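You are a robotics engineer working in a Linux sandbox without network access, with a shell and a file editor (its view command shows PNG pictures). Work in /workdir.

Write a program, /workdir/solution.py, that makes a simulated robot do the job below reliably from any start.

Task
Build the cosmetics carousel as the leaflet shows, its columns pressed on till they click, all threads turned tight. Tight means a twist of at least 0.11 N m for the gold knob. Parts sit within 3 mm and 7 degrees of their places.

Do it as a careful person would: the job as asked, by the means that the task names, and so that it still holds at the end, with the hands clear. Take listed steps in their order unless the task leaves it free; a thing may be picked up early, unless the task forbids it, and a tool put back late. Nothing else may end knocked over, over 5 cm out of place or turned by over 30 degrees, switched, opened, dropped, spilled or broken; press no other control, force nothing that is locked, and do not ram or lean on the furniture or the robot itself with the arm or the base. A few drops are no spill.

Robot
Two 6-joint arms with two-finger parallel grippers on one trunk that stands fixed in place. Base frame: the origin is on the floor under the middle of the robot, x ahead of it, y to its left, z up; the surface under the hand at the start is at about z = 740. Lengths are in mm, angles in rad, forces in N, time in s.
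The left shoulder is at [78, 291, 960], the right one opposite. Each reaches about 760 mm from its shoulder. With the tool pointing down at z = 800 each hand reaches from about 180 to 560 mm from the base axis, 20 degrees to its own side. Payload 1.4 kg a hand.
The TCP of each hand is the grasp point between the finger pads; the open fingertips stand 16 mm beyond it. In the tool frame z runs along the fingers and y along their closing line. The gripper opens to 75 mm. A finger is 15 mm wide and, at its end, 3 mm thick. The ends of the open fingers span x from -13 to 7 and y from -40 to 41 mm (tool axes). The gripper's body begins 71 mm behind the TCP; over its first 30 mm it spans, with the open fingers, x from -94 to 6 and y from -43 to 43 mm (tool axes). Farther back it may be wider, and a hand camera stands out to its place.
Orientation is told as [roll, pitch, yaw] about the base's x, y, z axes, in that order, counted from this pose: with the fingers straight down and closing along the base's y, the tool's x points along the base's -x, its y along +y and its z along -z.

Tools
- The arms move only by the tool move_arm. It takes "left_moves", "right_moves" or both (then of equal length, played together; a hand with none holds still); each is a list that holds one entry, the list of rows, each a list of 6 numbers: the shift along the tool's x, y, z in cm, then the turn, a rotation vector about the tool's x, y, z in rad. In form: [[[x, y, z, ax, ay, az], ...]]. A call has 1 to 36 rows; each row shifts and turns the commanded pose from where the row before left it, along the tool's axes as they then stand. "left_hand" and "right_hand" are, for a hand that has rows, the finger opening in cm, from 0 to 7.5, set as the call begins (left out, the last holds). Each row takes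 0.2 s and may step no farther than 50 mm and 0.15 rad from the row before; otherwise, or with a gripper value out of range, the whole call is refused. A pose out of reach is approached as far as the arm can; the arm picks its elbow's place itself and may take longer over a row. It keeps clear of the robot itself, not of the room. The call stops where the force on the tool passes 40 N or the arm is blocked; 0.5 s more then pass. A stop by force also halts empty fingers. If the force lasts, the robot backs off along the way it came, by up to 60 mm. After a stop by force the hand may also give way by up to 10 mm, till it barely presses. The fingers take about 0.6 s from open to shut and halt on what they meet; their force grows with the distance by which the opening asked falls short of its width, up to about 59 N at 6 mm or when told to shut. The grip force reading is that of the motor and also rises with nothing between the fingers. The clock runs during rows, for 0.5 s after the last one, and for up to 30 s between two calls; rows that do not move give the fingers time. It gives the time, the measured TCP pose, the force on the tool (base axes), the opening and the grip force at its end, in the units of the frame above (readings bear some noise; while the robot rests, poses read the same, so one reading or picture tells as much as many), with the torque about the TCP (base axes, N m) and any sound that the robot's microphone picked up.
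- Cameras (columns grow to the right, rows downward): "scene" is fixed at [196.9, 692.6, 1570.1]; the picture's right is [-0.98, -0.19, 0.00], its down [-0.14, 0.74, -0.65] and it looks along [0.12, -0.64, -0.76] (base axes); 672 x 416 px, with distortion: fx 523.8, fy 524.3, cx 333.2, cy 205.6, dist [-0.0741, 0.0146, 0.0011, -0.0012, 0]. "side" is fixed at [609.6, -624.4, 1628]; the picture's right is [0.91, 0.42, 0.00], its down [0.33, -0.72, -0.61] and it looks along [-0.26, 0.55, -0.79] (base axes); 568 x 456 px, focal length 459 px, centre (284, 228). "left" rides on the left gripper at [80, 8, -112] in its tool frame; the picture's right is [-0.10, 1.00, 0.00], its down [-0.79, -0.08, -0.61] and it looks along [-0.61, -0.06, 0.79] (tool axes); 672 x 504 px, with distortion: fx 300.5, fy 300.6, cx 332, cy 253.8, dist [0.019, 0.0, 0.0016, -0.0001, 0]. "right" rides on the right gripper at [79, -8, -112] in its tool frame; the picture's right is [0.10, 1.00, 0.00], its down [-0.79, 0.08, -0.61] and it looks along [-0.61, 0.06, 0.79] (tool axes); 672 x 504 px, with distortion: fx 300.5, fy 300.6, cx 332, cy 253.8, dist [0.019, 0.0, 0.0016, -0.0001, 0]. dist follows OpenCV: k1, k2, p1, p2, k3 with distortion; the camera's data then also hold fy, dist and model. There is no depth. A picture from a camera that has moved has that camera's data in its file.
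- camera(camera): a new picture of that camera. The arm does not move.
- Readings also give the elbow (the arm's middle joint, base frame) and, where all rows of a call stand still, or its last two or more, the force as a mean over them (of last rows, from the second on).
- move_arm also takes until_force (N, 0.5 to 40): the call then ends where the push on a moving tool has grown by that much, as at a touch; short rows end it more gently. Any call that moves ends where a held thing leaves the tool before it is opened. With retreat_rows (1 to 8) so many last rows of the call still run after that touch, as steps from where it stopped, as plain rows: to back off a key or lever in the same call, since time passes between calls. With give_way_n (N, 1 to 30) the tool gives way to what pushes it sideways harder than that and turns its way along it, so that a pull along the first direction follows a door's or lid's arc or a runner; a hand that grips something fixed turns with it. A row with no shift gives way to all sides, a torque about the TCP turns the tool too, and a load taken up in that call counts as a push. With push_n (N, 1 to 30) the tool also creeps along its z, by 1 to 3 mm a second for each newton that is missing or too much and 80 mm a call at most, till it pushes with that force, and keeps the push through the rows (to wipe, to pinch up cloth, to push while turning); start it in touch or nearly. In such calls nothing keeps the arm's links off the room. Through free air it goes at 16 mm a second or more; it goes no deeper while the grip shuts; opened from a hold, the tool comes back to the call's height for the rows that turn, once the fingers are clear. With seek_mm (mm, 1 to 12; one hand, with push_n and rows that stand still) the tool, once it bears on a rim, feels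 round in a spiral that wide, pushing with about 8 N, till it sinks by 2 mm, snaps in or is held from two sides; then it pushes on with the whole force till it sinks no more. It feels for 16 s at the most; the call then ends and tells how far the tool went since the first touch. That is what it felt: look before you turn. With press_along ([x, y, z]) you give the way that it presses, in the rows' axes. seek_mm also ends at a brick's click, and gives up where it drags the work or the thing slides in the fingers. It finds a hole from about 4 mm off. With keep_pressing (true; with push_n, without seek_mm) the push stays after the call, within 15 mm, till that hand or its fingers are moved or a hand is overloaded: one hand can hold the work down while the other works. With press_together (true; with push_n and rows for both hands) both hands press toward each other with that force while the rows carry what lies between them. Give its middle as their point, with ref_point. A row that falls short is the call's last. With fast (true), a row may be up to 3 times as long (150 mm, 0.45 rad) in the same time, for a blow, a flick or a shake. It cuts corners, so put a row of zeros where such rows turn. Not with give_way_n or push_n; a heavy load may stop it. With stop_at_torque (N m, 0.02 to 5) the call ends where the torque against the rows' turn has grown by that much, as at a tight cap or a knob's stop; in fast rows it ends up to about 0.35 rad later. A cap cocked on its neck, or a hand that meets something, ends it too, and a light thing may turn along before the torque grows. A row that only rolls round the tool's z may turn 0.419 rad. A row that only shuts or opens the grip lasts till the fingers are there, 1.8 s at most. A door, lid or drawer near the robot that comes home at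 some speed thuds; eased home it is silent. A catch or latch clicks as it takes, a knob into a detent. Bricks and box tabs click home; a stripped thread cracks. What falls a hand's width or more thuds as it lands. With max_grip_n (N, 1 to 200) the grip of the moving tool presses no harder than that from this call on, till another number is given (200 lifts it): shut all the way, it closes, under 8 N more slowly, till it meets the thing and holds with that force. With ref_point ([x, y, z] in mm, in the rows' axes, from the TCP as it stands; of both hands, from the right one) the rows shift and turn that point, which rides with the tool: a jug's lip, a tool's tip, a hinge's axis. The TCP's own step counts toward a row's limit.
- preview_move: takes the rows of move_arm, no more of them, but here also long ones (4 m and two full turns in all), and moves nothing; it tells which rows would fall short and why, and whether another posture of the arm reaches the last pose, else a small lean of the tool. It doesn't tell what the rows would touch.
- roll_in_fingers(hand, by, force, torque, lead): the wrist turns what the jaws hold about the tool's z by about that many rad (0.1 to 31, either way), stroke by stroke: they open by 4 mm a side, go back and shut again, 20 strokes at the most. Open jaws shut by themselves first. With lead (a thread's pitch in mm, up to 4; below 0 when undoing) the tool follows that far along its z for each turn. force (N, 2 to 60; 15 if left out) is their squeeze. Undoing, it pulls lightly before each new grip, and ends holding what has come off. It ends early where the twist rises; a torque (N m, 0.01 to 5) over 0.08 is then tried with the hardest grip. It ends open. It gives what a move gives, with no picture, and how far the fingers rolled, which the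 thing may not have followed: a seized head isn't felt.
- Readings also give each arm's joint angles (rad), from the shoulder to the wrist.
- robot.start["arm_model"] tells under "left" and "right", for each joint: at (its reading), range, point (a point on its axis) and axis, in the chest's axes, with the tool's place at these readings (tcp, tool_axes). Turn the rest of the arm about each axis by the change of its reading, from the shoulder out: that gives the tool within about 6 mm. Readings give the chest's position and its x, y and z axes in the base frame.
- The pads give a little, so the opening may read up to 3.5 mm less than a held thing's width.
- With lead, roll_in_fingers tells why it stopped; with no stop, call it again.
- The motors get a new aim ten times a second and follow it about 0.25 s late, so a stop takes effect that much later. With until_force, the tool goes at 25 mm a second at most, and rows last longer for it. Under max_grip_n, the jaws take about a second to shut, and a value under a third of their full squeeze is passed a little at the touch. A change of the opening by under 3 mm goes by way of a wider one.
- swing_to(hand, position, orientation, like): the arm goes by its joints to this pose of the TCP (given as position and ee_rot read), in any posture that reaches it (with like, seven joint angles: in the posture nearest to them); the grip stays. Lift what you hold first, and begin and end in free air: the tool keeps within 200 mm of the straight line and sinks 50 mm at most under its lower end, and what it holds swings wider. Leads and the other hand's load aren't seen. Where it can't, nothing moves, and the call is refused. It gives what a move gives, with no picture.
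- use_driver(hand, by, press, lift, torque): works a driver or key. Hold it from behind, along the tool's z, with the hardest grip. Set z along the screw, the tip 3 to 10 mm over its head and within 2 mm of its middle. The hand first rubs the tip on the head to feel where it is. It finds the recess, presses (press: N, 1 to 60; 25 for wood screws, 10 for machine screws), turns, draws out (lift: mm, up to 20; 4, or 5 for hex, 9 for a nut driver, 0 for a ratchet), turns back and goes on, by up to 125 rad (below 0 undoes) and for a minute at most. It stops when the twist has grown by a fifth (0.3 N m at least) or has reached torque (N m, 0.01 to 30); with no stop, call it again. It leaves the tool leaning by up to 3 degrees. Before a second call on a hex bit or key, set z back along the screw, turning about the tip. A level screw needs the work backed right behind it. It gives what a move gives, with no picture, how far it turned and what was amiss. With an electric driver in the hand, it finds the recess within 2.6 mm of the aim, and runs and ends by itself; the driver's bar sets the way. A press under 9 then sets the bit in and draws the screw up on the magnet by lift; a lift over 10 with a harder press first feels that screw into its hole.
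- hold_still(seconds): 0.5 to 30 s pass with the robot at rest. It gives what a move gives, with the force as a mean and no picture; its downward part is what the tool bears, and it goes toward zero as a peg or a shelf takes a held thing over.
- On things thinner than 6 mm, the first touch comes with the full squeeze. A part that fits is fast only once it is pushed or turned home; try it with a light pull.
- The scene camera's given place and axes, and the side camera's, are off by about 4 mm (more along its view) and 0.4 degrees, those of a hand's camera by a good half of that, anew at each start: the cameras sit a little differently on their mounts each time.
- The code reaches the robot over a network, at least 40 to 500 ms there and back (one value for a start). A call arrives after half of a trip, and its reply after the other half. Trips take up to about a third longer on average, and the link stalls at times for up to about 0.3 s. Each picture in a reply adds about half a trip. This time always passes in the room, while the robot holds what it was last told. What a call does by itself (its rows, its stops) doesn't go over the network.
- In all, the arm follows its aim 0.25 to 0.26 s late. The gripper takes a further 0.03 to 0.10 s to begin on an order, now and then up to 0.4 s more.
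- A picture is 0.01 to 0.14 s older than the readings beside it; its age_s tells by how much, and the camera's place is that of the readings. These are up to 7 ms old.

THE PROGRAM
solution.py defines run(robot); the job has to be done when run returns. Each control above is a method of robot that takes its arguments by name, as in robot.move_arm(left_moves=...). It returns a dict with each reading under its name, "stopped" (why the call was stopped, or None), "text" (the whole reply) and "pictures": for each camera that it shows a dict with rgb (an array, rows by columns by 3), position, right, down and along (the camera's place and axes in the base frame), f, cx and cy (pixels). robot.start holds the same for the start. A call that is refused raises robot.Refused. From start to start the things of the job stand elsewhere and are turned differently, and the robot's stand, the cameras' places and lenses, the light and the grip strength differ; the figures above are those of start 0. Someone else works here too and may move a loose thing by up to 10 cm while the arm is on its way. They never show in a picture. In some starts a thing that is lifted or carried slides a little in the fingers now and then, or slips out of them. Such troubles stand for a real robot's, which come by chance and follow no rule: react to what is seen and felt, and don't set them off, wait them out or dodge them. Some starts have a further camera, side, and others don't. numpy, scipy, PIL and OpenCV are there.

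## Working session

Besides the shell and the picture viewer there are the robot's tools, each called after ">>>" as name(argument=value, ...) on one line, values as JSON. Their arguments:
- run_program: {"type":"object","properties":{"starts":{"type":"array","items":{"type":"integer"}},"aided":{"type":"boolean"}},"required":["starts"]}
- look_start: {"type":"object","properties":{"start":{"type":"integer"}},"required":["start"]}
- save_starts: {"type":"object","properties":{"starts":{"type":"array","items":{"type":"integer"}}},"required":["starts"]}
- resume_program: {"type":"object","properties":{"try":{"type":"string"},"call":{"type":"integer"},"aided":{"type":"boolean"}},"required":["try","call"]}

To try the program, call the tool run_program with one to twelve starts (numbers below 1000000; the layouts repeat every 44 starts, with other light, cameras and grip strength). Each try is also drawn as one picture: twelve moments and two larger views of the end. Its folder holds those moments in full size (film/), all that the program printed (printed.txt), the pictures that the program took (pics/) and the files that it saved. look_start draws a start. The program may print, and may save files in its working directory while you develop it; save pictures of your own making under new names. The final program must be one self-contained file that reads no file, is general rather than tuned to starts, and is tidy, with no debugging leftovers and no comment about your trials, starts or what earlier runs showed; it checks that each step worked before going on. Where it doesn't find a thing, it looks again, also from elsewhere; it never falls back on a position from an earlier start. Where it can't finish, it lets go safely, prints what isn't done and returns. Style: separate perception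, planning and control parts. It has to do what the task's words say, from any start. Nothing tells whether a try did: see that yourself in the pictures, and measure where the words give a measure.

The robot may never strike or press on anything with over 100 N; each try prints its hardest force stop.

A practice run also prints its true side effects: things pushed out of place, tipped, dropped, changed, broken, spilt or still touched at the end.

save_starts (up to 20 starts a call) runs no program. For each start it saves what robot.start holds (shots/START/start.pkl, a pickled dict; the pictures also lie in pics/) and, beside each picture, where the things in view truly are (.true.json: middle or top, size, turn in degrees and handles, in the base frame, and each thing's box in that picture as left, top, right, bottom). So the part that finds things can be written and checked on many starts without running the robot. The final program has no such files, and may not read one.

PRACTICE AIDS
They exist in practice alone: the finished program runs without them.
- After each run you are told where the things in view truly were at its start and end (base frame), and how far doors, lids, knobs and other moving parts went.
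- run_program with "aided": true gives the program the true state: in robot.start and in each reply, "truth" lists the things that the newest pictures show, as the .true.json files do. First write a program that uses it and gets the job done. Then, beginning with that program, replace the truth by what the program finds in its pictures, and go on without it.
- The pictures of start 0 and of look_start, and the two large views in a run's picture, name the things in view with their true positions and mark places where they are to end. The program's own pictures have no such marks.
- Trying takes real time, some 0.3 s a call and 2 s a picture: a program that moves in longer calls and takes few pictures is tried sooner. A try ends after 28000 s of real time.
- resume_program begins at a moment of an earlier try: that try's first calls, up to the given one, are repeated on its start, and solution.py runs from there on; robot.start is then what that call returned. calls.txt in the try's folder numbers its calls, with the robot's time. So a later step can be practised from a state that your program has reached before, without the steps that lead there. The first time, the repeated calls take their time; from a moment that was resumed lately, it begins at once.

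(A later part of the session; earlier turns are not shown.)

```bash
cd /workdir; cat dev/src/d_perception.py
```

```text
# ======================================================================================
# Perception
# ======================================================================================

# Colours as log(red / green) and log(blue / green) with their spreads, and the range of the
# brightness as a log ratio to the mat's.
COLOURS = {
    "green": (-0.19, -0.12, 0.08, 0.07, -1.5, 1.0),
    "pink": (0.44, 0.02, 0.2, 0.12, -1.2, 2.0),
    "bamboo": (0.2, -0.45, 0.14, 0.19, -1.0, 2.0),
    "gold": (0.14, -0.72, 0.22, 0.36, -1.5, 2.5),
    "white": (0.03, -0.065, 0.08, 0.05, 0.15, 2.5),
    "grey": (-0.01, 0.005, 0.07, 0.06, -0.35, 0.4),
    "black": (-0.01, -0.02, 0.08, 0.07, -3.0, -0.1),
}
FINGER_HULLS = ([(4, 0, 12), (4, 2, 11), (-10, 0, 12), (-10, 2, 11), (5, 0, -16), (5, 6.5, -16), (-31, 0, -16)],
                [(5, 0, -16), (5, 6.5, -16), (-31, 0, -16), (6, 21, -55), (6, 0, -66), (6, 23, -66), (-65, 0, -66)])
HAND_ROW = 362  # the gripper's body fills the hand camera's picture from this row down
CELL = 3.0
FLOOR = np.stack(np.meshgrid(np.arange(120, 840, CELL), np.arange(-690, 570, CELL), 0.0, indexing="ij"), -1)[:, :, 0]


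def camera_pose(picture):
    pose = shift(picture["position"])
    axes = np.transpose([picture["right"], picture["down"], picture["along"]])
    pose[:3, :3] = Rotation.from_matrix(axes).as_matrix()
    return pose


def sample(image, pixels, interpolation=cv2.INTER_LINEAR):
    """The image's values at an array of pixels; zero outside it."""
    flat = pixels.reshape(-1, pixels.shape[-2], 2).astype(np.float32)
    return cv2.remap(image, flat, None, interpolation).reshape(pixels.shape[:-1] + image.shape[2:])


class View:
    """A hand camera's picture, and the posture in which it was taken."""

    def __init__(self, picture, arm, linkage):
        self.side, self.q, self.slack = arm.side, arm.q, arm.slack
        self.focal = np.array([picture["f"], picture.get("fy", picture["f"])])
        self.centre = np.array([picture["cx"], picture["cy"]])
        self.distortion = picture.get("dist", np.zeros(5))
        self.rgb = cv2.GaussianBlur(picture["rgb"].astype(np.float32), (0, 0), 0.7)
        self.locate(linkage)
        self.open = np.ones(self.rgb.shape[:2], np.float32)
        self.open[HAND_ROW:] = 0
        tool = linkage.tool(self.q, self.slack)
        for side, hull in itertools.product((1, -1), FINGER_HULLS):
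            self.cover(self.open, placed(tool, (np.array(hull) + [0, arm.gap / 2, 0]) * [1, side, 1]))
        self.open = cv2.erode(self.open, np.ones((9, 9)), borderValue=0)
        self.likeness = {}
        self.balance_colours()

    def locate(self, linkage):
        self.pose = linkage.camera(self.q, self.slack)
        self.eye = origin(self.pose)

    def balance_colours(self):
        """Takes the grey gripper as the measure of the colour cast, the mat as that of the light."""
        grey = self.rgb[HAND_ROW + 30:HAND_ROW + 110, 230:440].mean(axis=(0, 1))
        red, green, blue = cv2.split(cv2.log(cv2.GaussianBlur(self.rgb, (0, 0), 0.7) * (grey.mean() / grey) + 3))
        self.redness, self.blueness = red - green, blue - green
        self.brightness = (red + green + blue) / 3
        mat = (self.redness < -0.12) & (self.blueness < -0.05)
        self.brightness -= np.median(self.brightness[mat]) if mat.sum() > 2000 else np.log(60)

    def colour(self, name):
        """How much each pixel looks like a colour, from 0 to 1."""
        if name not in self.likeness:
            red, blue, red_spread, blue_spread, dark, light = COLOURS[name]
            miss = ((self.redness - red) / red_spread) ** 2 + ((self.blueness - blue) / blue_spread) ** 2
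            miss += ((self.brightness - np.clip(self.brightness, dark, light)) / 0.15) ** 2
            self.likeness[name] = 1 / (1 + (miss / 1.6) ** 3)
        return self.likeness[name]

    def project(self, points):
        local = (points - self.eye) @ self.pose[:3, :3]
        depth = np.maximum(local[..., 2], 1.0)
        x, y = np.clip(local[..., 0] / depth, -4, 4), np.clip(local[..., 1] / depth, -4, 4)
        k1, k2, p1, p2 = self.distortion[:4]
        r = x * x + y * y
        swell = 1 + k1 * r + k2 * r * r
        return np.stack([x * swell + 2 * p1 * x * y + p2 * (r + 2 * x * x),
                         y * swell + 2 * p2 * x * y + p1 * (r + 2 * y * y)], axis=-1) * self.focal + self.centre

    def cover(self, mask, points):
        cv2.fillConvexPoly(mask, cv2.convexHull(np.round(self.project(points)).astype(np.int32)), 0)

    def shows(self, points, bodies):
        """Which points lie in the open part of the picture with none of the bodies before them."""
        shown = sample(self.open, self.project(points)) > 0.99
        middle = points.mean(axis=0)
        ray, spread = self.eye - middle, norm(points - middle).max()
        for shape, pose in bodies:
            away = placed(pose, [shape.centre])[0] - middle
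            aside = norm(away - np.clip(away @ ray / (ray @ ray), 0, 1) * ray)
            if shown.any() and aside < shape.size + spread:
                local = placed(inverse(pose), np.r_[[self.eye], points[shown]])
                shown[shown] = ~shape.hides(local[0], local[1:])
        return shown

    def visible_edges(self, shape, pose, bodies):
        """The edge samples that this view shows, and their share of all that face it."""
        edges = shape.edges
        eye = placed(inverse(pose), [self.eye])[0]
        toward = unit(eye - edges[:, :3])
        first, second = np.sum(toward * edges[:, 6:9], axis=1), np.sum(toward * edges[:, 9:12], axis=1)
        crease = (np.minimum(first, second) > 0) & (np.sum(edges[:, 6:9] * edges[:, 9:12], axis=1) < 0.5)
        end_on = np.abs(np.sum(toward * edges[:, 3:6], axis=1)) > 0.97
        sliver = (np.maximum(first, second) < 0.12) & (np.minimum(first, second) < -0.7)
        edges = edges[((first * second < 0) | crease) & ~end_on & ~sliver]
        edges = edges[~shape.hides(eye, edges[:, :3])]
        shown = edges[self.shows(placed(pose, edges[:, :3]), bodies)] if len(edges) else edges
        return shown, shown[:, 12].sum() / (edges[:, 12].sum() + 1e-9)

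    def edge_profiles(self, edges, pose, offsets, colour):
        """How strong an edge the picture shows at each offset across each sample, and by how many
        pixels a twist of the body moves the sample across itself."""
        points, rotation = placed(pose, edges[:, :3]), pose[:3, :3]
        pixels = self.project(points)
        slopes = (self.project(points + 0.01 * np.eye(3)[:, None]) - pixels) / 0.01
        along = unit(np.einsum("ni,inp->np", edges[:, 3:6] @ rotation.T, slopes))
        across = along[:, ::-1] * [1, -1]
        gain = np.einsum("np,inp->ni", across, slopes)
        outward = np.where(np.sum(gain * (edges[:, 9:12] @ rotation.T), axis=1) < 0, -1, 1)[:, None]
        across, gain = across * outward, gain * outward
        stations = np.r_[offsets[0] - 0.5, offsets, offsets[-1] + 0.5]
        line = pixels[:, None] + stations[:, None] * across[:, None]
        values = sum(sample(self.rgb, line + step * along[:, None], cv2.INTER_CUBIC) for step in (-1, 0, 1))
        values = np.maximum(values / 3, 0)
        red, green, blue = np.moveaxis(values[:, 2:] - values[:, :-2], -1, 0)
        light = (red + green + blue) / 3
        strength = np.sqrt(light ** 2 + 1.5 * (red - green) ** 2 + 0.7 * (blue - green) ** 2)
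        strength *= np.where(edges[:, 13:] * light > 0, 0.2, 1)
        strength /= cv2.blur(values.mean(axis=2), (21, 1))[:, 1:-1] + 20
        if colour == "gold":
            yellow = np.log((values[..., 0] + values[..., 1]) / 2 + 12) - np.log(values[..., 2] + 12)
            strength = 0.5 * np.abs(yellow[:, 2:] - yellow[:, :-2]) + 0.1 * strength
        return strength * sample(self.open, line[:, 1:-1]), np.c_[gain, np.cross(points - origin(pose), gain)]


class Fit:
    """Fits a shape's edges to one or more views, from a guess of its pose and that guess's covariance.

    Afterwards, pose is the best pose, support the share of the visible edges that were found there,
    and shown the share of the edges that are visible. The pictures alone say that rows times the
    twist from the guess equals values, with noise of size one.
    """

    def __init__(self, shape, guess, covariance, views, bodies):
        self.shape, self.guess, self.views, self.bodies = shape, guess, views, bodies
        self.covariance = covariance + np.diag(np.repeat([1e-4, 1e-8], 3))
        self.twist, self.pose, self.support, self.spread = np.zeros(6), guess, 0.0, 0.0
        if self.choose_edges():
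            self.search()
            if self.choose_edges():
                for reach in (3.0, 2.0, 1.5):
                    self.refine(reach)

    def choose_edges(self):
        seen = [(view, *view.visible_edges(self.shape, self.pose, self.bodies)) for view in self.views]
        self.seen = [(view, edges) for view, edges, _ in seen if len(edges) >= 10]
        self.shown = max(share for _, _, share in seen)
        self.weights = np.concatenate([edges[:, 12] for _, edges in self.seen] or [[]])
        return bool(self.seen)

    def profiles(self, reach):
        offsets = np.arange(-reach, reach + 0.1, 0.5)
        strengths, gains = zip(*(view.edge_profiles(edges, self.pose, offsets, self.shape.colour)
                                 for view, edges in self.seen))
        return offsets, np.vstack(strengths), np.vstack(gains)

    def search(self):
        """Tries random twists, ever nearer to the best so far, against blurred edge profiles."""
        root = np.linalg.cholesky(self.covariance)
        spread = self.spread = np.percentile(norm(self.profiles(0.5)[2] @ root), 85)
        if spread < 0.9:
            return
        offsets, strength, gain = self.profiles(min(45, np.ceil(3 * spread + 2)))
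        strength = np.tanh(strength / 0.07).astype(np.float32)
        strength[:, [0, -1]] = 0
        random, best, scale = np.random.default_rng(0), np.zeros((1, 6)), 1.1
        while scale * spread > 0.5:
            blurred = cv2.GaussianBlur(strength, (0, 1), max(0.5, 0.5 * scale * spread))
            tries = np.r_[best, best[random.integers(len(best), size=500)] + scale * random.normal(size=(500, 6))]
            columns = np.clip(np.rint(2 * (tries @ (gain @ root).T - offsets[0])), 0, len(offsets) - 1).astype(int)
            score = blurred[np.arange(len(gain)), columns] @ self.weights / self.weights.sum()
            best, scale = tries[np.argsort(0.002 * norm(tries) ** 2 - score)[:12]], 0.6 * scale
        self.twist = root @ best[0]
        self.pose = twisted(self.guess, self.twist)

    def refine(self, reach):
        """Moves the pose to the edges that lie within reach pixels, giving outliers little say."""
        offsets, strength, gain = self.profiles(reach + 0.5)
        inner = strength[:, 1:-1]
        peaks = inner * (inner >= strength[:, :-2]) * (inner > strength[:, 2:])
        best = np.argmax(peaks * np.exp(-0.85 * (offsets[1:-1] / reach) ** 2), axis=1)
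        before, peak, after = (strength[np.arange(len(best)), best + i] for i in range(3))
        found = np.clip((peak - 0.012) / 0.03, 0, 1) * (peaks.max(axis=1) > 0)
        between = np.clip(0.25 * (before - after) / np.minimum(before - 2 * peak + after, -1e-9), -0.5, 0.5)
        target = offsets[best + 1] + between + gain @ self.twist
        noise = np.hypot(0.22, 0.1 * norm(gain[:, :3]))
        prior = np.linalg.inv(self.covariance)
        for _ in range(5):
            miss = target - gain @ self.twist
            say = np.sqrt(self.weights * found / (1 + (3 * miss / reach) ** 2)) / noise
            rows, values = gain * say[:, None], target * say
            self.twist = np.linalg.solve(rows.T @ rows + prior, rows.T @ values)
        basis, self.rows = np.linalg.qr(rows)
        self.values = basis.T @ values
        self.pose = twisted(self.guess, self.twist)
        self.support = np.average(np.sqrt(found) / (1 + (miss / (2.6 * noise)) ** 4), weights=self.weights)


def colour_share(views, colour, points, masks):
    """How much each point has the colour in the views that show it; 0 if none does."""
    total, count = 0.0, 0.3
    for view, mask in zip(views, masks):
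        pixels = view.project(points)
        shown = sample(mask, pixels)
        total, count = total + shown * sample(view.colour(colour), pixels), count + shown
    return total / count


def blobs(kind, views, masks):
    """The places on the table that look most like a blob of the kind's size and colour."""
    height, inner, outer = kind.blob
    share = colour_share(views, kind.shape.colour, FLOOR + (MAT_TOP + height) * UP, masks)
    steps = np.arange(-int(outer / CELL) - 3, int(outer / CELL) + 4) * CELL
    radius = np.hypot(*np.meshgrid(steps, steps))
    disc, ring = radius <= inner, (radius >= outer) & (radius < outer + 3 * CELL)
    score = cv2.filter2D(share, -1, disc / disc.sum() - 0.7 * ring / ring.sum())
    least = max(0.1, 0.45 * score.max())
    for _ in range(4):
        cell = np.unravel_index(score.argmax(), score.shape)
        if score[cell] < least:
            return
        yield FLOOR[cell]
        score[norm(FLOOR - FLOOR[cell]) < max(25, 0.6 * inner)] = 0


def detect(kind, views, bodies):
    """Searches the views for a part of this kind that is none of the known bodies; gives its Fit."""
    shape = kind.shape
    masks = [view.open.copy() for view in views]
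    alike = {"bamboo": ("pink", "gold"), "gold": ("pink", "bamboo")}.get(shape.colour, ()) + (shape.colour,)
    for (view, mask), (other, pose) in itertools.product(zip(views, masks), bodies):
        for hull in other.hulls(-2) if other.colour in alike else ():
            view.cover(mask, placed(pose, hull))
    best, best_score = None, 0.0
    for spot in blobs(kind, views, masks):
        probe = spot + (MAT_TOP + kind.blob[0]) * UP + kind.blob[1] * turn(Z, np.arange(6))[:, :3, 0]
        showing = [view for view in views if view.shows(probe, bodies).mean() > 0.6]
        showing = sorted(showing, key=lambda view: norm(view.eye - probe[0]))[:5]
        if not showing:
            continue
        shown_masks = [masks[views.index(view)] for view in showing]
        steps = np.linspace(-1, 1, 9) * min(24, 0.6 * shape.size)
        places = spot + np.transpose(grid(steps, steps, [TABLE_TOP, MAT_TOP] if shape.size < 50 else [MAT_TOP]))
        rests = kind.rests @ shift(-shape.centre)
        rests = rise(-placed(rests, shape.corners)[..., 2].min(axis=1)) @ rests
        guesses = shift(places) @ rests[:, None]
        inside = shape.inside[np.random.default_rng(0).permutation(len(shape.inside))[:40]]
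        share = colour_share(showing, shape.colour, placed(guesses, inside), shown_masks).mean(axis=-1)
        share -= 0.0005 * norm(places[:, :2] - spot[:2])
        for rest in np.argsort(-share.max(axis=1))[:8]:
            if share[rest].max() < max(0.25, 0.8 * share.max()):
                break
            guess = guesses[rest, share[rest].argmax()]
            tip = min(0.13, 4.5 / shape.size)
            spread = lever(placed(guess, [shape.centre])[0], origin(guess)) * [4, 4, 4, tip, tip, 0.13]
            fit = Fit(shape, guess, spread @ spread.T, showing, bodies)
            fit = Fit(shape, fit.pose, spread @ spread.T / 4, showing, bodies)
            points = placed(fit.pose, shape.inside)
            coloured = colour_share(showing, shape.colour, points, shown_masks).mean()
            free = all(other.distance(placed(inverse(pose), points)).min() > -3 for other, pose in bodies)
            score = fit.support + 0.5 * coloured
            fit.coloured = coloured
            if free and fit.support > 0.5 and fit.shown > 0.6 and coloured > 0.3 and score > best_score:
                best, best_score = fit, score
        if best and best.support > 0.65:
            break
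    return best


@dataclass(eq=False)
class Thing:
    """A part in the room. Its pose is in the base frame, or in the tool's axes while it is held."""
    kind: Kind
    shape: Shape
    state: slice
    pose: np.ndarray = None
    holder: str = None
    seen: bool = False  # whether the newest picture showed it


class Scene:
    """The belief about the arms' errors and all things' poses: one Kalman filter over all of it."""

    def __init__(self, arms, start):
        self.arms, self.things = arms, []
        self.linkages, self.states, self.postures = {}, {}, {}
        count = len(ERROR_MEAN)
        for i, (side, arm) in enumerate(arms.items()):
            mount = inverse(arm.nominal.tool(arm.q)) @ camera_pose(start["pictures"][side])
            self.linkages[side] = Linkage(side, mount, ERROR_MEAN)
            self.states[side], self.postures[side] = slice(i * count, (i + 1) * count), arm.q
        self.covariance = np.diag(np.tile(ERROR_SPREAD, 2) ** 2)

    def add(self, kind):
        size = len(self.covariance)
        self.covariance = np.pad(self.covariance, (0, 6))
        self.things.append(Thing(kind, kind.shape, slice(size, size + 6)))
        return self.things[-1]

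    def drift(self, side, q):
        """What was learnt of an arm's drift fades as the arm moves to another posture."""
        moved = np.maximum(np.abs(q - self.postures[side]) - 0.001, 0)
        if moved.any():
            keep = np.exp(-moved / 0.15 - norm(moved) / 0.8)
            drift = np.arange(len(self.covariance))[self.states[side]][DRIFT]
            self.covariance[drift] *= keep[:, None]
            self.covariance[:, drift] *= keep
            self.covariance[drift, drift] += (1 - keep ** 2) * ERROR_SPREAD[DRIFT] ** 2
            change = np.zeros(len(ERROR_MEAN))
            change[DRIFT] = (keep - 1) * self.linkages[side].errors[DRIFT]
            self.linkages[side], self.postures[side] = self.linkages[side].corrected(change), q

    def tool(self, side):
        """Where the tool truly is."""
        arm = self.arms[side]
        self.drift(side, arm.q)
        return self.linkages[side].tool(arm.q, arm.slack)

    def pose(self, thing):
        return self.tool(thing.holder) @ thing.pose if thing.holder else thing.pose

    def bodies(self, but=()):
        known = [thing for thing in self.things if thing.pose is not None and thing not in but]
        return [(thing.shape, self.pose(thing)) for thing in known] + [(PLATFORM, np.eye(4))]

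    def put(self, thing, pose, spread, holder=None, on=None):
        """Forgets a thing's past and takes a new pose for it, as uncertain as spread says, and as
        the thing that it sits on."""
        thing.pose, thing.holder = pose, holder
        follow = lever(origin(on.pose), origin(pose)) if on else np.zeros((6, 6))
        source = (on or thing).state
        self.covariance[thing.state] = follow @ self.covariance[source]
        self.covariance[:, thing.state] = self.covariance[:, source] @ follow.T
        self.loosen([thing], np.zeros(3) if holder else origin(pose), spread)

    def loosen(self, things, centre, spread):
        """Allows that the things have moved as one body, by a twist about centre of this spread."""
        motion = np.zeros((len(self.covariance), 6))
        for thing in things:
            motion[thing.state] = lever(centre, origin(thing.pose)) * spread
        self.covariance += motion @ motion.T

    def surprise(self, rows, values):
        return values @ np.linalg.solve(rows @ self.covariance @ rows.T + np.eye(len(rows)), values)

    def learn(self, rows, values):
        """Takes in that rows times the belief's error equals values, with noise of size one."""
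        cross = self.covariance @ rows.T
        gain = cross @ np.linalg.inv(rows @ cross + np.eye(len(rows)))
        change = gain @ values
        self.covariance -= gain @ cross.T
        self.covariance = (self.covariance + self.covariance.T) / 2
        for side, state in self.states.items():
            self.linkages[side] = self.linkages[side].corrected(change[state])
        for thing in self.things:
            if thing.pose is not None:
                thing.pose = twisted(thing.pose, change[thing.state])

    def level(self, thing):
        """Takes in that a thing stands flat on the mat or the table, if the pictures agree."""
        rows = np.zeros((3, len(self.covariance)))
        rows[:, thing.state][:, 2:5] = np.diag([1 / 0.2, 1 / 0.002, 1 / 0.002])
        tip = np.cross(thing.pose[:3, 2], UP)[:2] / 0.002
        options = [np.r_[(top - thing.pose[2, 3]) / 0.2, tip] for top in (MAT_TOP, TABLE_TOP)]
        values = min(options, key=norm) if thing.shape.size < 56 else options[0]
        if lean_of(thing.pose) < 0.2 and self.surprise(rows, values) < 16:
            self.learn(rows, values)

    def focus(self, view):
        """Prepares to measure in a view: how each of the arm's errors moves its camera and its tool."""
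        self.drift(view.side, view.q)
        linkage = self.linkages[view.side]
        view.locate(linkage)
        variants = [linkage] + [linkage.corrected(step) for step in 1e-5 * np.eye(len(ERROR_MEAN))]
        tools = np.array([variant.tool(view.q, view.slack) for variant in variants])
        cameras = tools @ twisted(linkage.mount, [variant.errors[MOUNT] for variant in variants])
        self.camera_slopes, self.tool_slopes = (twist_between(poses[0], poses[1:]).T / 1e-5
                                                for poses in (cameras, tools))

    def apparent(self, view, thing):
        """Maps the belief's error to the twist by which the thing seems off in this view."""
        rows = np.zeros((6, len(self.covariance)))
        at = origin(self.pose(thing))
        rows[:, self.states[view.side]] = -lever(view.eye, at) @ self.camera_slopes
        rows[:, thing.state] = np.eye(6)
        if thing.holder:
            tool = self.tool(view.side)
            rows[:, self.states[view.side]] += lever(origin(tool), at) @ self.tool_slopes
            rows[:, thing.state] = axes_of(tool)
        return rows

    def view(self, side, picture):
        return View(picture, self.arms[side], self.linkages[side])

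    def track(self, view, thing, guess=None, tolerance=1):
        """Measures a thing near where it is believed or guessed to be. Gives the Fit, and learns
        from it if it is good and agrees with the belief."""
        apparent, believed = self.apparent(view, thing), self.pose(thing)
        doubt = np.diag(np.repeat([0.4, 0.004], 3) ** 2)
        if guess is None:
            guess, doubt = believed, doubt + 2 * apparent @ self.covariance @ apparent.T
        fit = Fit(thing.shape, guess, doubt, [view], self.bodies(but=[thing]))
        thing.seen = False
        if fit.support > (0.5 if fit.spread < 5 else 0.65) and fit.shown > (0.2 if fit.spread < 5 else 0.4):
            rows, values = fit.rows @ apparent, fit.values + fit.rows @ twist_between(believed, guess)
            rows, values = rows / tolerance, values / tolerance
            fit.surprise = self.surprise(rows, values)
            thing.seen = fit.surprise < 30
            if thing.seen:
                self.learn(rows, values)
                view.locate(self.linkages[view.side])
        return fit

    def find_fingers(self, side, picture):
        """Learns how the camera sits on the hand from where the picture shows the fingers."""
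        view = self.view(side, picture)
        self.focus(view)
        view.open[:HAND_ROW] = 1
        shape = fingers_shape(self.arms[side].gap)
        tool = self.tool(side)
        apparent = np.zeros((6, len(self.covariance)))
        apparent[:, self.states[side]] = self.tool_slopes - lever(view.eye, origin(tool)) @ self.camera_slopes
        fit = Fit(shape, tool, 2 * apparent @ self.covariance @ apparent.T, [view], [])
        if fit.support > 0.5:
            self.learn(fit.rows @ apparent / 1.5, fit.values / 1.5)
        return fit

    def calibrate(self, views):
        """Finds the arms' larger errors from the large parts, each found anew in every view. What is
        kept serves only as a starting point: the belief is left as uncertain as before."""
        prior = self.covariance.copy()
        marks = [thing for thing in self.things if thing.kind in (FOOT, LARGE_TRAY, MEDIUM_TRAY, PLATE)]
        sightings = []
        for view in views:
            view.locate(self.linkages[view.side])
            fits = [(thing, detect(thing.kind, [view], [(PLATFORM, np.eye(4))])) for thing in marks]
            sightings.append([(thing, inverse(view.pose) @ fit.pose) for thing, fit in fits
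                              if fit and fit.support > 0.66])
        for tolerance in (8, 2):
            unplaced = list(marks)
            for view, sighted in zip(views, sightings):
                for thing, relative in sighted:
                    self.focus(view)
                    pose = view.pose @ relative
                    if thing in unplaced:
                        unplaced.remove(thing)
                        flat = shift([*pose[:2, 3], MAT_TOP]) @ turn(Z, yaw_of(pose))
                        self.put(thing, flat, [50, 50, 0.3 * tolerance, 0.01, 0.01, 0.3])
                    period = thing.kind.period / (2 if thing.kind is PLATE else 1)
                    self.track(view, thing, turned_like(pose, thing.pose, period), tolerance)
            self.covariance = prior.copy()
        for thing in marks:
            thing.pose = None

    def search(self, things, views):
        """Looks for lost things all over the views; gives those that it found."""
        found = []
        for view in views:
            view.locate(self.linkages[view.side])
        for thing in things:
            fit = detect(replace(thing.kind, shape=thing.shape), views, self.bodies(but=[thing]))
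            thing.fit = fit
            if fit:
                self.put(thing, fit.pose, np.repeat([2, min(0.1, 2 / thing.shape.size)], 3))
                found.append(thing)
        return found

    def measure(self, things, views):
        for view in views:
            self.focus(view)
            for thing in things:
                self.track(view, thing)
```

View /workdir/dev/m.png

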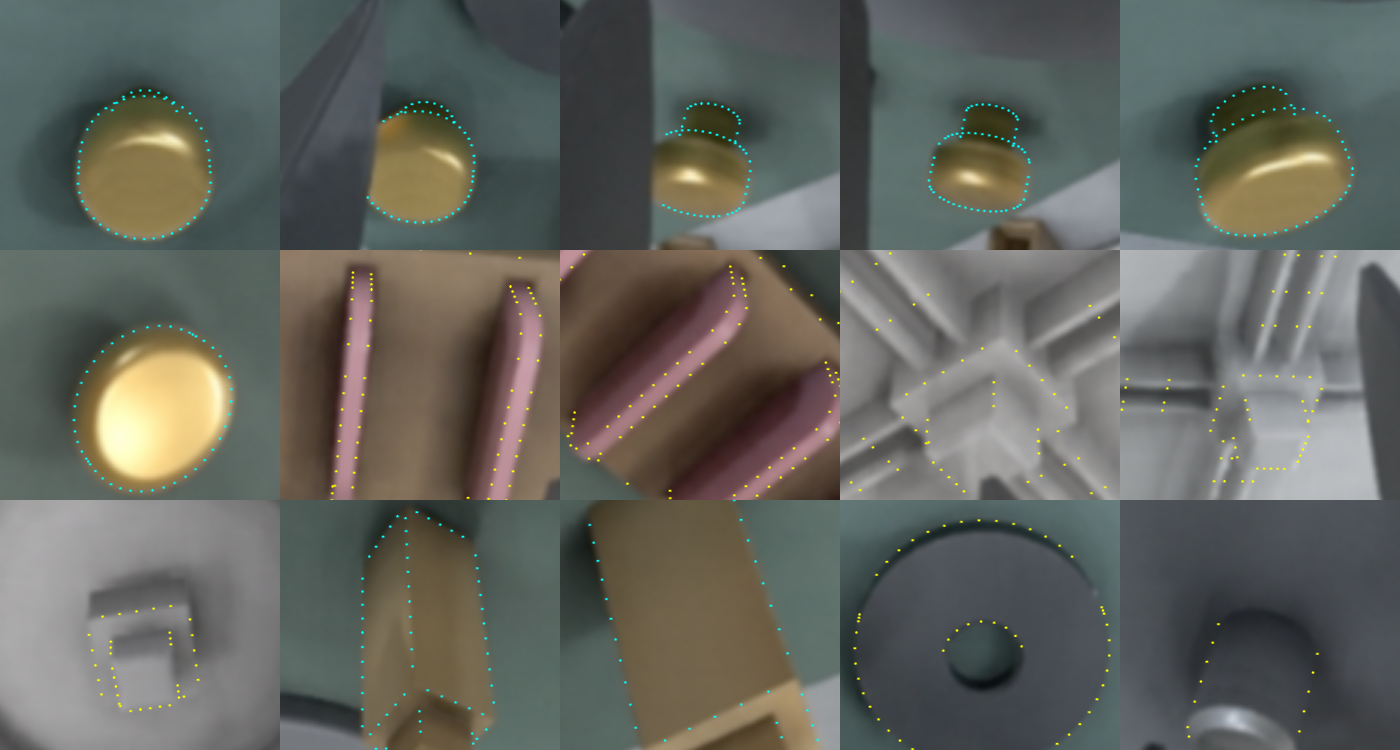

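```bash
cd /workdir/dev; cat ed.py off.py t2.py t3.py; echo ------; cat ba.py; echo -----; cat cal4.py
```

```text
def sub(f,a,b,n=1):
    p='/workdir/dev/src/'+f if '/' not in f else f
    s=open(p).read()
    assert s.count(a)>=1,(f,a[:60],'missing')
    assert n==0 or s.count(a)==n,(f,a[:60],s.count(a))
    open(p,'w').write(s.replace(a,b))
def cut(f,a,b,new):
    p='/workdir/dev/src/'+f if '/' not in f else f
    s=open(p).read();i=s.index(a);j=s.index(b,i+1) if b else len(s)
    open(p,'w').write(s[:i]+new+s[j:])
P,C,PL,CT,J,A='d_perception.py','c_parts.py','e_planning.py','f_control.py','g_job.py','b_arm.py'
import sys,os;sys.path.insert(0,'/workdir/dev')
src=''.join(open(f'/workdir/dev/src/{f}').read() for f in sorted(os.listdir('/workdir/dev/src')) if f.endswith('.py'))
open('/tmp/sol_%d.py'%os.getpid(),'w').write(src);exec(compile(src,'/tmp/sol_%d.py'%os.getpid(),'exec'))
import pickle,glob,time,types
from PIL import Image
np.set_printoptions(precision=2,suppress=True,linewidth=190)
def load(run):
    L=pickle.load(open(f'/workdir/runs/{run}/log.pkl','rb'))
    F=sorted([f for f in glob.glob(f'/workdir/runs/{run}/pics/*.png') if '/000_' not in f],key=lambda f:int(os.path.basename(f).split('_')[0]))
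    C=[e for e in L if e['call']=='camera']
    for e,f in zip(C,F[-len(C):]):e['file']=f
    return L
def pic(run,e,side):
    return dict(e['out']['pictures'][side],rgb=np.array(Image.open(e.get('file',f"/workdir/runs/{run}/pics/000_{side}.png")).convert('RGB')))
def draw(view,bodies,sc=2,mask=True):
    im=cv2.resize((255*(view.rgb/255)**.7*((.7+.3*view.open[...,None]) if mask else 1)).astype(np.uint8),None,fx=sc,fy=sc,interpolation=cv2.INTER_CUBIC)
    for i,(sh,T) in enumerate(bodies):
        if len(sh.edges):
            e=view.visible_edges(sh,T,bodies[:i]+bodies[i+1:])[0]
            for u in view.project(placed(T,e[:,:3])): cv2.circle(im,tuple(np.round(((u+.5)*sc-.5)*16).astype(int)),10,(255,255,0) if sh.colour not in('gold','bamboo') else (0,255,255),-1,cv2.LINE_AA,4)
    return im
def sheet(ims,cols,out='/workdir/dev/m.png'):
    ims=list(ims)+[np.zeros_like(ims[0])]*(-len(ims)%cols)
    Image.fromarray(np.vstack([np.hstack(ims[i:i+cols]) for i in range(0,len(ims),cols)])).save(out)
TN={'foot':'carousel foot','large tray':'large round tray','medium tray':'medium round tray','small tray':'small round tray','long column':'long bamboo column','short column':'short bamboo column'}
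def err(t,truth,pose=None):
    pose=t.pose if pose is None else pose
    c=placed(pose,[t.shape.centre])[0];n=t.kind.name
    if 'rack' in n: C=[np.mean([x['centre'] for x in truth if x['name']==n[8:-1]],0)-[0,0,2]]
    else: C=[np.array(x['centre']) for x in truth if x['name']==TN.get(n,n)]
    return min([c-x for x in C],key=norm) if C else c*np.nan
exec(open('/workdir/dev/off.py').read())
KINDS=(FOOT,LARGE_TRAY,MEDIUM_TRAY,PLATE,TALL_RACK,LOW_RACK,SMALL_TRAY,RING,LONG_COLUMN,SHORT_COLUMN,SHORT_COLUMN,KNOB)
def setup(run):
    L=load(run);st=L[0]['out'];rb=types.SimpleNamespace(start=st);arms={s:Arm(rb,s) for s in SIDES};sc=Scene(arms,st);V=[]
    for k in KINDS:sc.add(k)
    for e in L:
        if e['call']=='camera' and 'side' in e:
            a=arms[e['side']];a.q,a.slack,a.gap=e['q'],e['slack'],e['gap'];V.append(sc.view(a.side,pic(run,e,a.side)))
    return sc,V,st['truth'],L
if __name__=='__main__':
  for run in sys.argv[1:]:
    run=os.path.basename(run);sc,V,truth,L=setup(run);t0=time.time();sc.calibrate(V);pickle.dump({s:l.errors for s,l in sc.linkages.items()},open(f'/tmp/{run}.cal','wb'))
    K={TN.get(k.name,k.name):k for k in KINDS+(TALL_DIVIDER,)}
    for side in SIDES:
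        S={}
        for v in V:
            if v.side!=side:continue
            v.locate(sc.linkages[side]);F=np.dstack([v.redness,v.blueness,v.brightness]);m=(v.redness<-.15)&(v.blueness<-.03);S.setdefault('mat',[]).append(F[m][::100])
            for t in truth:
                if t['tilt']==0 and t['name'] in K and t['name'][:3] not in('med','sma','sho'):
                    k=K[t['name']];T=shift(t['centre'][:2]+[t['foot_top_z'][0]])@turn(Z,np.radians(t['yaw']));p=placed(T,k.shape.inside);p=p[v.shows(p,[(PLATFORM,np.eye(4))])]
                    if len(p):S.setdefault(k.name[:5],[]).append(sample(F,v.project(p)))
        print(run[9:],side[0],round(time.time()-t0),' '.join(k+' %.2f %.2f %.1f'%tuple(np.median(np.vstack(S[k]),0)) for k in sorted(S)).replace('0.','.'))
__name__='x';exec(open('/workdir/dev/t2.py').read())
for run in sys.argv[1:]:
    run=os.path.basename(run);sc,V,truth,L=setup(run);t0=time.time();sc.calibrate(V)
    big=sc.search(sc.things[:6],V)
    for t in big:sc.level(t)
    sc.measure(big,V);small=sc.search([t for t in sc.things if t.pose is None],V);sc.measure(small,V)
    o=[]
    for t in sc.things:
        n=''.join(w[0] for w in t.kind.name.split())
        if t.pose is None:o.append(n+' MISSING');continue
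        tr=[x for x in truth if x['name']==TN.get(t.kind.name,t.kind.name)];e=norm(err(t,truth))
        y=np.degrees(wrapped(yaw_of(t.pose)-np.radians(tr[0]['yaw']),QUARTER)) if tr and t.kind.period and e<20 and tr[0]['tilt']<20 else 0
        o.append(f'{n} {t.fit.support:.2f}'[:].replace('0.','.')+(f' e{e:.0f}' if 2<e<30 else '')+(f' Y{y:.0f}' if abs(y)>2.5 else '')+(f' L{np.degrees(lean_of(t.pose)):.0f}' if lean_of(t.pose)>.04 else ''))
    print(run[9:],round(time.time()-t0),'|'.join(o))
    for v in V:v.locate(sc.linkages[v.side])
    pickle.dump(dict(poses=[t.pose for t in sc.things],err={s:l.errors for s,l in sc.linkages.items()},cov=sc.covariance),open(f'/tmp/{run}.sur','wb'))
------
__name__='x';exec(open('/workdir/dev/t2.py').read())
import scipy.sparse as sp,scipy.sparse.linalg as spl
def build():
    td,ld=divider_shape(36.5,58),divider_shape(26.5,34)
    return {'foot':foot_shape(),'glide ring':ring_shape(),'large tray':tray_shape(90,1),'medium tray':tray_shape(70,1),'small tray':tray_shape(52,0),'brush plate':plate_shape(),'long column':column_shape(65),'short column':column_shape(35),'gold knob':knob_shape(),'rack of tall dividers':rack_shape(td),'rack of low dividers':rack_shape(ld)}
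NT={v:k for k,v in TN.items()}
def tthings(truth):
    o=[]
    for t in truth:
        if t['tilt']==0 and 'divider' not in t['name']:o.append([NT.get(t['name'],t['name']),shift(t['centre'][:2]+[t['foot_top_z'][0]])@turn(Z,np.radians(t['yaw']))])
    for n in('tall','low'):
        c=np.array([t['centre'] for t in truth if t['name']==n+' divider'])
        if len(c)==4 and abs(norm(c[0]-c[3])-102)<2:d=c[0]-c[3];o.append([f'rack of {n} dividers',shift([*c.mean(0)[:2],748])@turn(Z,np.arctan2(-d[0],d[1]))])
    return o
views=[];obj={}
def reg(key,n,T,s):return obj.setdefault(key,dict(j=len(obj),n=n,T=T,T0=T,s=np.array(s)))
def slim(v):
    v.likeness={};v.redness=v.blueness=v.brightness=None;v.rgb=v.rgb[:366].copy();v.open=v.open[:366].copy();return v
for run in sorted(glob.glob('/workdir/runs/011*')):
    run=os.path.basename(run);sc,V,truth,L=setup(run);S=pickle.load(open(f'/tmp/{run}.sur','rb'));th=tthings(truth)
    A=np.array([origin(p) for p in S['poses'][:4]]);B=np.array([origin([t for t in th if t[0]==k.name][0][1]) for k in KINDS[:4]])
    W=np.eye(4);W[:3,:3]=Rotation.align_vectors(B-B.mean(0),A-A.mean(0))[0].as_matrix();W[:3,3]=B.mean(0)-W[:3,:3]@A.mean(0)
    O=[reg((run,n),n,T,[.35,.35,.05,.001,.001,.006]) for n,T in th]
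    k=S['poses'][-1]
    if k is not None and lean_of(k)<.12:k=W@k;O.append(reg((run,'k'),'gold knob',shift([k[0,3],k[1,3],748 if k[2,3]>743 else 740]),[3,3,.3,.001,.001,.001]));print(run,origin(k))
    for v in V:
        lk=Linkage(v.side,sc.linkages[v.side].mount,S['err'][v.side]);v.pose=W@lk.camera(v.q,v.slack);v.eye=origin(v.pose);v.O=O;v.run=run;v.mount=lk.mount;views.append(slim(v))
C2=pickle.load(open('/workdir/dev/cal2.pkl','rb'))
for s in(0,13,17,21,24,19):
    L=pickle.load(open(f'/workdir/runs/009_start{s}/log.pkl','rb'))
    for o in C2:
        if o['s']==s and o['n']>150:
            e=L[o['i']];lk=Linkage(e['side']);lk=Linkage(e['side'],inverse(lk.tool(e['q']))@camera_pose(e['cam']));v=View(e['cam'],types.SimpleNamespace(side=e['side'],q=e['q'],slack=0,gap=75),lk);v.pose=o['T'];v.eye=origin(v.pose);v.run='old'
            v.O=[reg((s,n,tuple(origin(T))),n,T,[.35,.35,.05,.001,.001,.006]) for n,T in tthings(e['truth'])]+[obj[k] for k in [(f'011_start{s}','k')] if k in obj];views.append(slim(v))
    del L
keys=[k for k in G if k[0]!='f' or k.startswith('foot')];G0=dict(G);N=len(keys)+6*len(obj)+6*len(views)
for it,R in enumerate((4,4,3,3,3,2,2,2,1.5,1.5)):
    S=build();dS={n:np.zeros((len(S[n].edges),3,len(keys))) for n in S}
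    for j,k in enumerate(keys):
        G[k]+=1e-4;S2=build();G[k]-=1e-4
        for n in S:
            if S2[n].edges.shape==S[n].edges.shape:dS[n][:,:,j]=(S2[n].edges-S[n].edges)[:,:3]/1e-4
    for n in S:S[n].edges=np.c_[S[n].edges,np.arange(len(S[n].edges))]
    H=np.zeros((N,N));b=np.zeros(N);st={}
    for vi,v in enumerate(views):
        Bd=[(S[o['n']],o['T']) for o in v.O]+[(PLATFORM,np.eye(4))];c0=len(keys)+6*len(obj)+6*vi
        for i,o in enumerate(v.O):
            sh,T=Bd[i];e=v.visible_edges(sh,T,Bd[:i]+Bd[i+1:])[0]
            if len(e)<10:continue
            offs=np.arange(-R-.5,R+.6,.5);s,g=v.edge_profiles(e[:,:14],T,offs,sh.colour);inn=s[:,1:-1];pk=inn*(inn>=s[:,:-2])*(inn>s[:,2:]);bs=np.argmax(pk*np.exp(-.85*(offs[1:-1]/R)**2),1)
            a0,a1,a2=(s[np.arange(len(bs)),bs+k] for k in range(3));fd=np.clip((a1-.012)/.03,0,1)*(pk.max(1)>0);off=offs[bs+1]+np.clip(.25*(a0-a2)/np.minimum(a0-2*a1+a2,-1e-9),-.5,.5)
            w=e[:,12]*fd/(1+(3*off/R)**2)/.25**2;near=norm(v.eye-origin(T))<400
            Jm=np.c_[np.einsum('ni,nik->nk',g[:,:3]@T[:3,:3],dS[o['n']][e[:,14].astype(int)])*(near and it>0),g,-g@lever(v.eye,origin(T))]
            c=np.r_[np.arange(len(keys)),len(keys)+6*o['j']+np.arange(6),c0+np.arange(6)];H[np.ix_(c,c)]+=Jm.T@(w[:,None]*Jm);b[c]+=Jm.T@(w*off)
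            if near:
                for ee,f_,o_ in zip(e,fd,off):st.setdefault((o['n'][:9],'v' if abs(ee[5])>.9 else f'z{ee[2]:.0f}'+('i' if ee[9:11]@ee[:2]<0 else '')+('r' if abs(ee[12]*64/6-1)<1e-6 else '')),[]).append((f_,o_))
        v.H=H[c0:c0+6,c0:c0+6].copy()
    for o in obj.values():
        c=len(keys)+6*o['j']+np.arange(6);H[c,c]+=1/o['s']**2;b[c]-=twist_between(o['T0'],o['T'])/o['s']**2
    for j,k in enumerate(keys):H[j,j]+=2;b[j]-=2*(G[k]-G0[k])
    x=spl.spsolve(sp.csc_matrix(H+np.eye(N)*.02),b)
    for j,k in enumerate(keys):G[k]+=x[j]*1.5
    for o in obj.values():o['T']=twisted(o['T'],x[len(keys)+6*o['j']:][:6])
    for vi,v in enumerate(views):v.pose=twisted(v.pose,x[len(keys)+6*len(obj)+6*vi:][:6]);v.eye=origin(v.pose)
print({k:round(float(G[k]),2) for k in keys})
last=''
for k in sorted(st):
    a=np.array(st[k]);m=a[:,0]>.3
    if len(a)>60 and m.any() and k[0][:3] not in('med','sho'):print(('\n'+k[0] if k[0]!=last else ''),k[1],('%.2f %.2f %.2f'%((m&(np.abs(a[:,1])<.6)).mean(),np.median(a[m,1]),np.median(np.abs(a[m,1])))).replace('0.','.'),end=' |');last=k[0]
pickle.dump([dict(run=v.run,side=v.side,q=v.q,slack=v.slack,T=v.pose,H=v.H,mount=v.mount) for v in views if v.run!='old'],open('/tmp/ba.pkl','wb'))
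ims=[]
for name,cnt in(('gold knob',6),('rack of low dividers',2),('large tray',2),('small tray',1),('long column',2),('glide ring',1),('foot',1)):
    Cn=[]
    for v in views:
        for o in v.O:
            c=placed(o['T'],[S[name].centre]);u=v.project(c)[0]
            if o['n']==name and 70<u[0]<600 and 50<u[1]<330 and v.shows(placed(o['T'],S[name].inside),[(PLATFORM,np.eye(4))]).mean()>.8:Cn.append((norm(v.eye-c[0])-u[1]*.3,v,o,u.astype(int)))
    for _,v,o,u in sorted(Cn,key=lambda c:c[0])[:cnt]:ims.append(draw(v,[(S[name],o['T'])],3,False)[3*u[1]-150:3*u[1]+100,3*u[0]-140:3*u[0]+140])
sheet(ims,5)
-----
import sys;sys.path.insert(0,'dev')
from vis0 import *
out=pickle.load(open('dev/cal2.pkl','rb'))
def frames(sg,q):
    F=[];R=Rz(q[0]);p=np.array([60,300*sg,960.]);F.append((p,R[:,2],R));p=p+R@[20,0,0]
    R=R@Ry(q[1]);F.append((p,R[:,1],R));p=p+R@[0,0,264]
    R=R@Ry(q[2]);F.append((p,R[:,1],R));p=p+R@[-60,0,245]
    R=R@Ry(q[3]);F.append((p,R[:,1],R));p=p+R@[0,0,74.3]
    R=R@Rx(q[4]);F.append((p,R[:,0],R));R=R@Rz(q[5]);F.append((p,R[:,2],R));return F,p+R@[44,0,166],R
def cols(o):
    sg=SG[o['side']];q=o['q'];F,p,R=frames(sg,q);c=o['T0'][:3,3]
    rot=lambda pt,a:np.r_[np.cross(a,c-pt),a];tr=lambda a:np.r_[a,0,0,0]
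    J=[rot(f[0],f[1]) for f in F]
    m=[(1.4,(F[1][0]+F[2][0])/2,1),(1.0,(F[2][0]+F[3][0])/2,2),(.5,F[3][0]*.3+F[4][0]*.7,3),(1.1,F[4][0]+R[:,2]*60,4)]
    tq=[sum(np.cross(x-F[j][0],[0,0,-9.8*k])@F[j][1]/1000 for k,x,l in m if l>=j) for j in range(6)]
    dr=np.clip((o['qc']-q)/np.array([8,24,19,17,13,13])*1000,-1,1)
    return dict(off=[j*.03 for j in J],toolp=[tr(a)*6 for a in R.T],toolr=[rot(p,a)*.02 for a in R.T[:2]],camr=[rot(c,a)*.004 for a in R.T],baser=[rot(F[0][0],a)*.02 for a in np.eye(3)[:2]],basep=[tr(a)*8 for a in np.eye(3)],
      sag=[J[j]*tq[j]*.005 for j in(1,2,3,4)],back=[J[j]*dr[j]*.005 for j in range(6)],gback=[J[j]*np.tanh(tq[j]/.1)*.005 for j in(3,4)],gain=[J[j]*(q[j]-[0,.4,1.8,.8,0,0][j])*.02 for j in range(6)],link=[tr(F[j][2][:,2])*2 for j in (1,2,3)],twist=[rot(F[j][0],F[j][2][:,a])*.005 for j in(0,1,2) for a in (0,2)])
def test(use,verbose=False):
    E=[]
    for s in (0,13,17,21,24,19):
        for side in SG:
            O=[o for o in out if o['s']==s and o['side']==side and o['n']>150 and (np.abs(o['r'][side+'_ft_force']).max()<9) and o['r'][side+'_position'][2]>820];A=[];B=[];W=[];Ps=[]
            if len(O)<7:continue
            for o in O:
                C=cols(o);A.append(np.array(sum([C[k] for k in use],[])).T);B.append(np.r_[o['T'][:3,3]-o['T0'][:3,3],logm(o['T'][:3,:3]@o['T0'][:3,:3].T)])
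                d=np.array(o['r'][side+'_position'])-o['T0'][:3,3];P=np.eye(6);P[:3,3:]=np.cross(np.eye(3),d).T;Ps.append(P)
                W.append(P.T@np.linalg.inv(P@np.linalg.inv(o['H'])@P.T+np.diag([.3]*3+[.001]*3)**2)@P)
            x=np.linalg.solve(sum(a.T@w@a for a,w in zip(A,W))+np.eye(A[0].shape[1]),sum(a.T@w@b for a,w,b in zip(A,W,B)))
            for i in range(len(O)):
                xi=np.linalg.solve(sum(a.T@w@a for a,w in zip(A,W))-A[i].T@W[i]@A[i]+np.eye(A[0].shape[1]),sum(a.T@w@b for a,w,b in zip(A,W,B))-A[i].T@W[i]@B[i])
                E.append(Ps[i]@(B[i]-A[i]@xi))
            if verbose:
                j=0;t=''
                for k in use:n=len(C[k]);t+=f' {k} {x[j:j+n].round(1)}';j+=n
                print(s,side[0],t)
    E=np.array(E)*[1,1,1,1e3,1e3,1e3];print(use,'LOO',(1.48*np.median(np.abs(E),0)).round(2),np.percentile(np.abs(E),95,axis=0).round(1))
if __name__=='__main__':
  b=['off','toolp','camr']
  test(b)
  for k in('toolr','baser','basep','sag','back','gback','gain','link','twist'):test(b+[k])
  b+=['basep']
  for k in('toolr','baser','sag','back','gback','gain','link','twist'):test(b+[k])
  test(b+['toolr','baser','sag','back','gback','gain','link','twist'])
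  test(b+['toolr','sag','back'],True)
```

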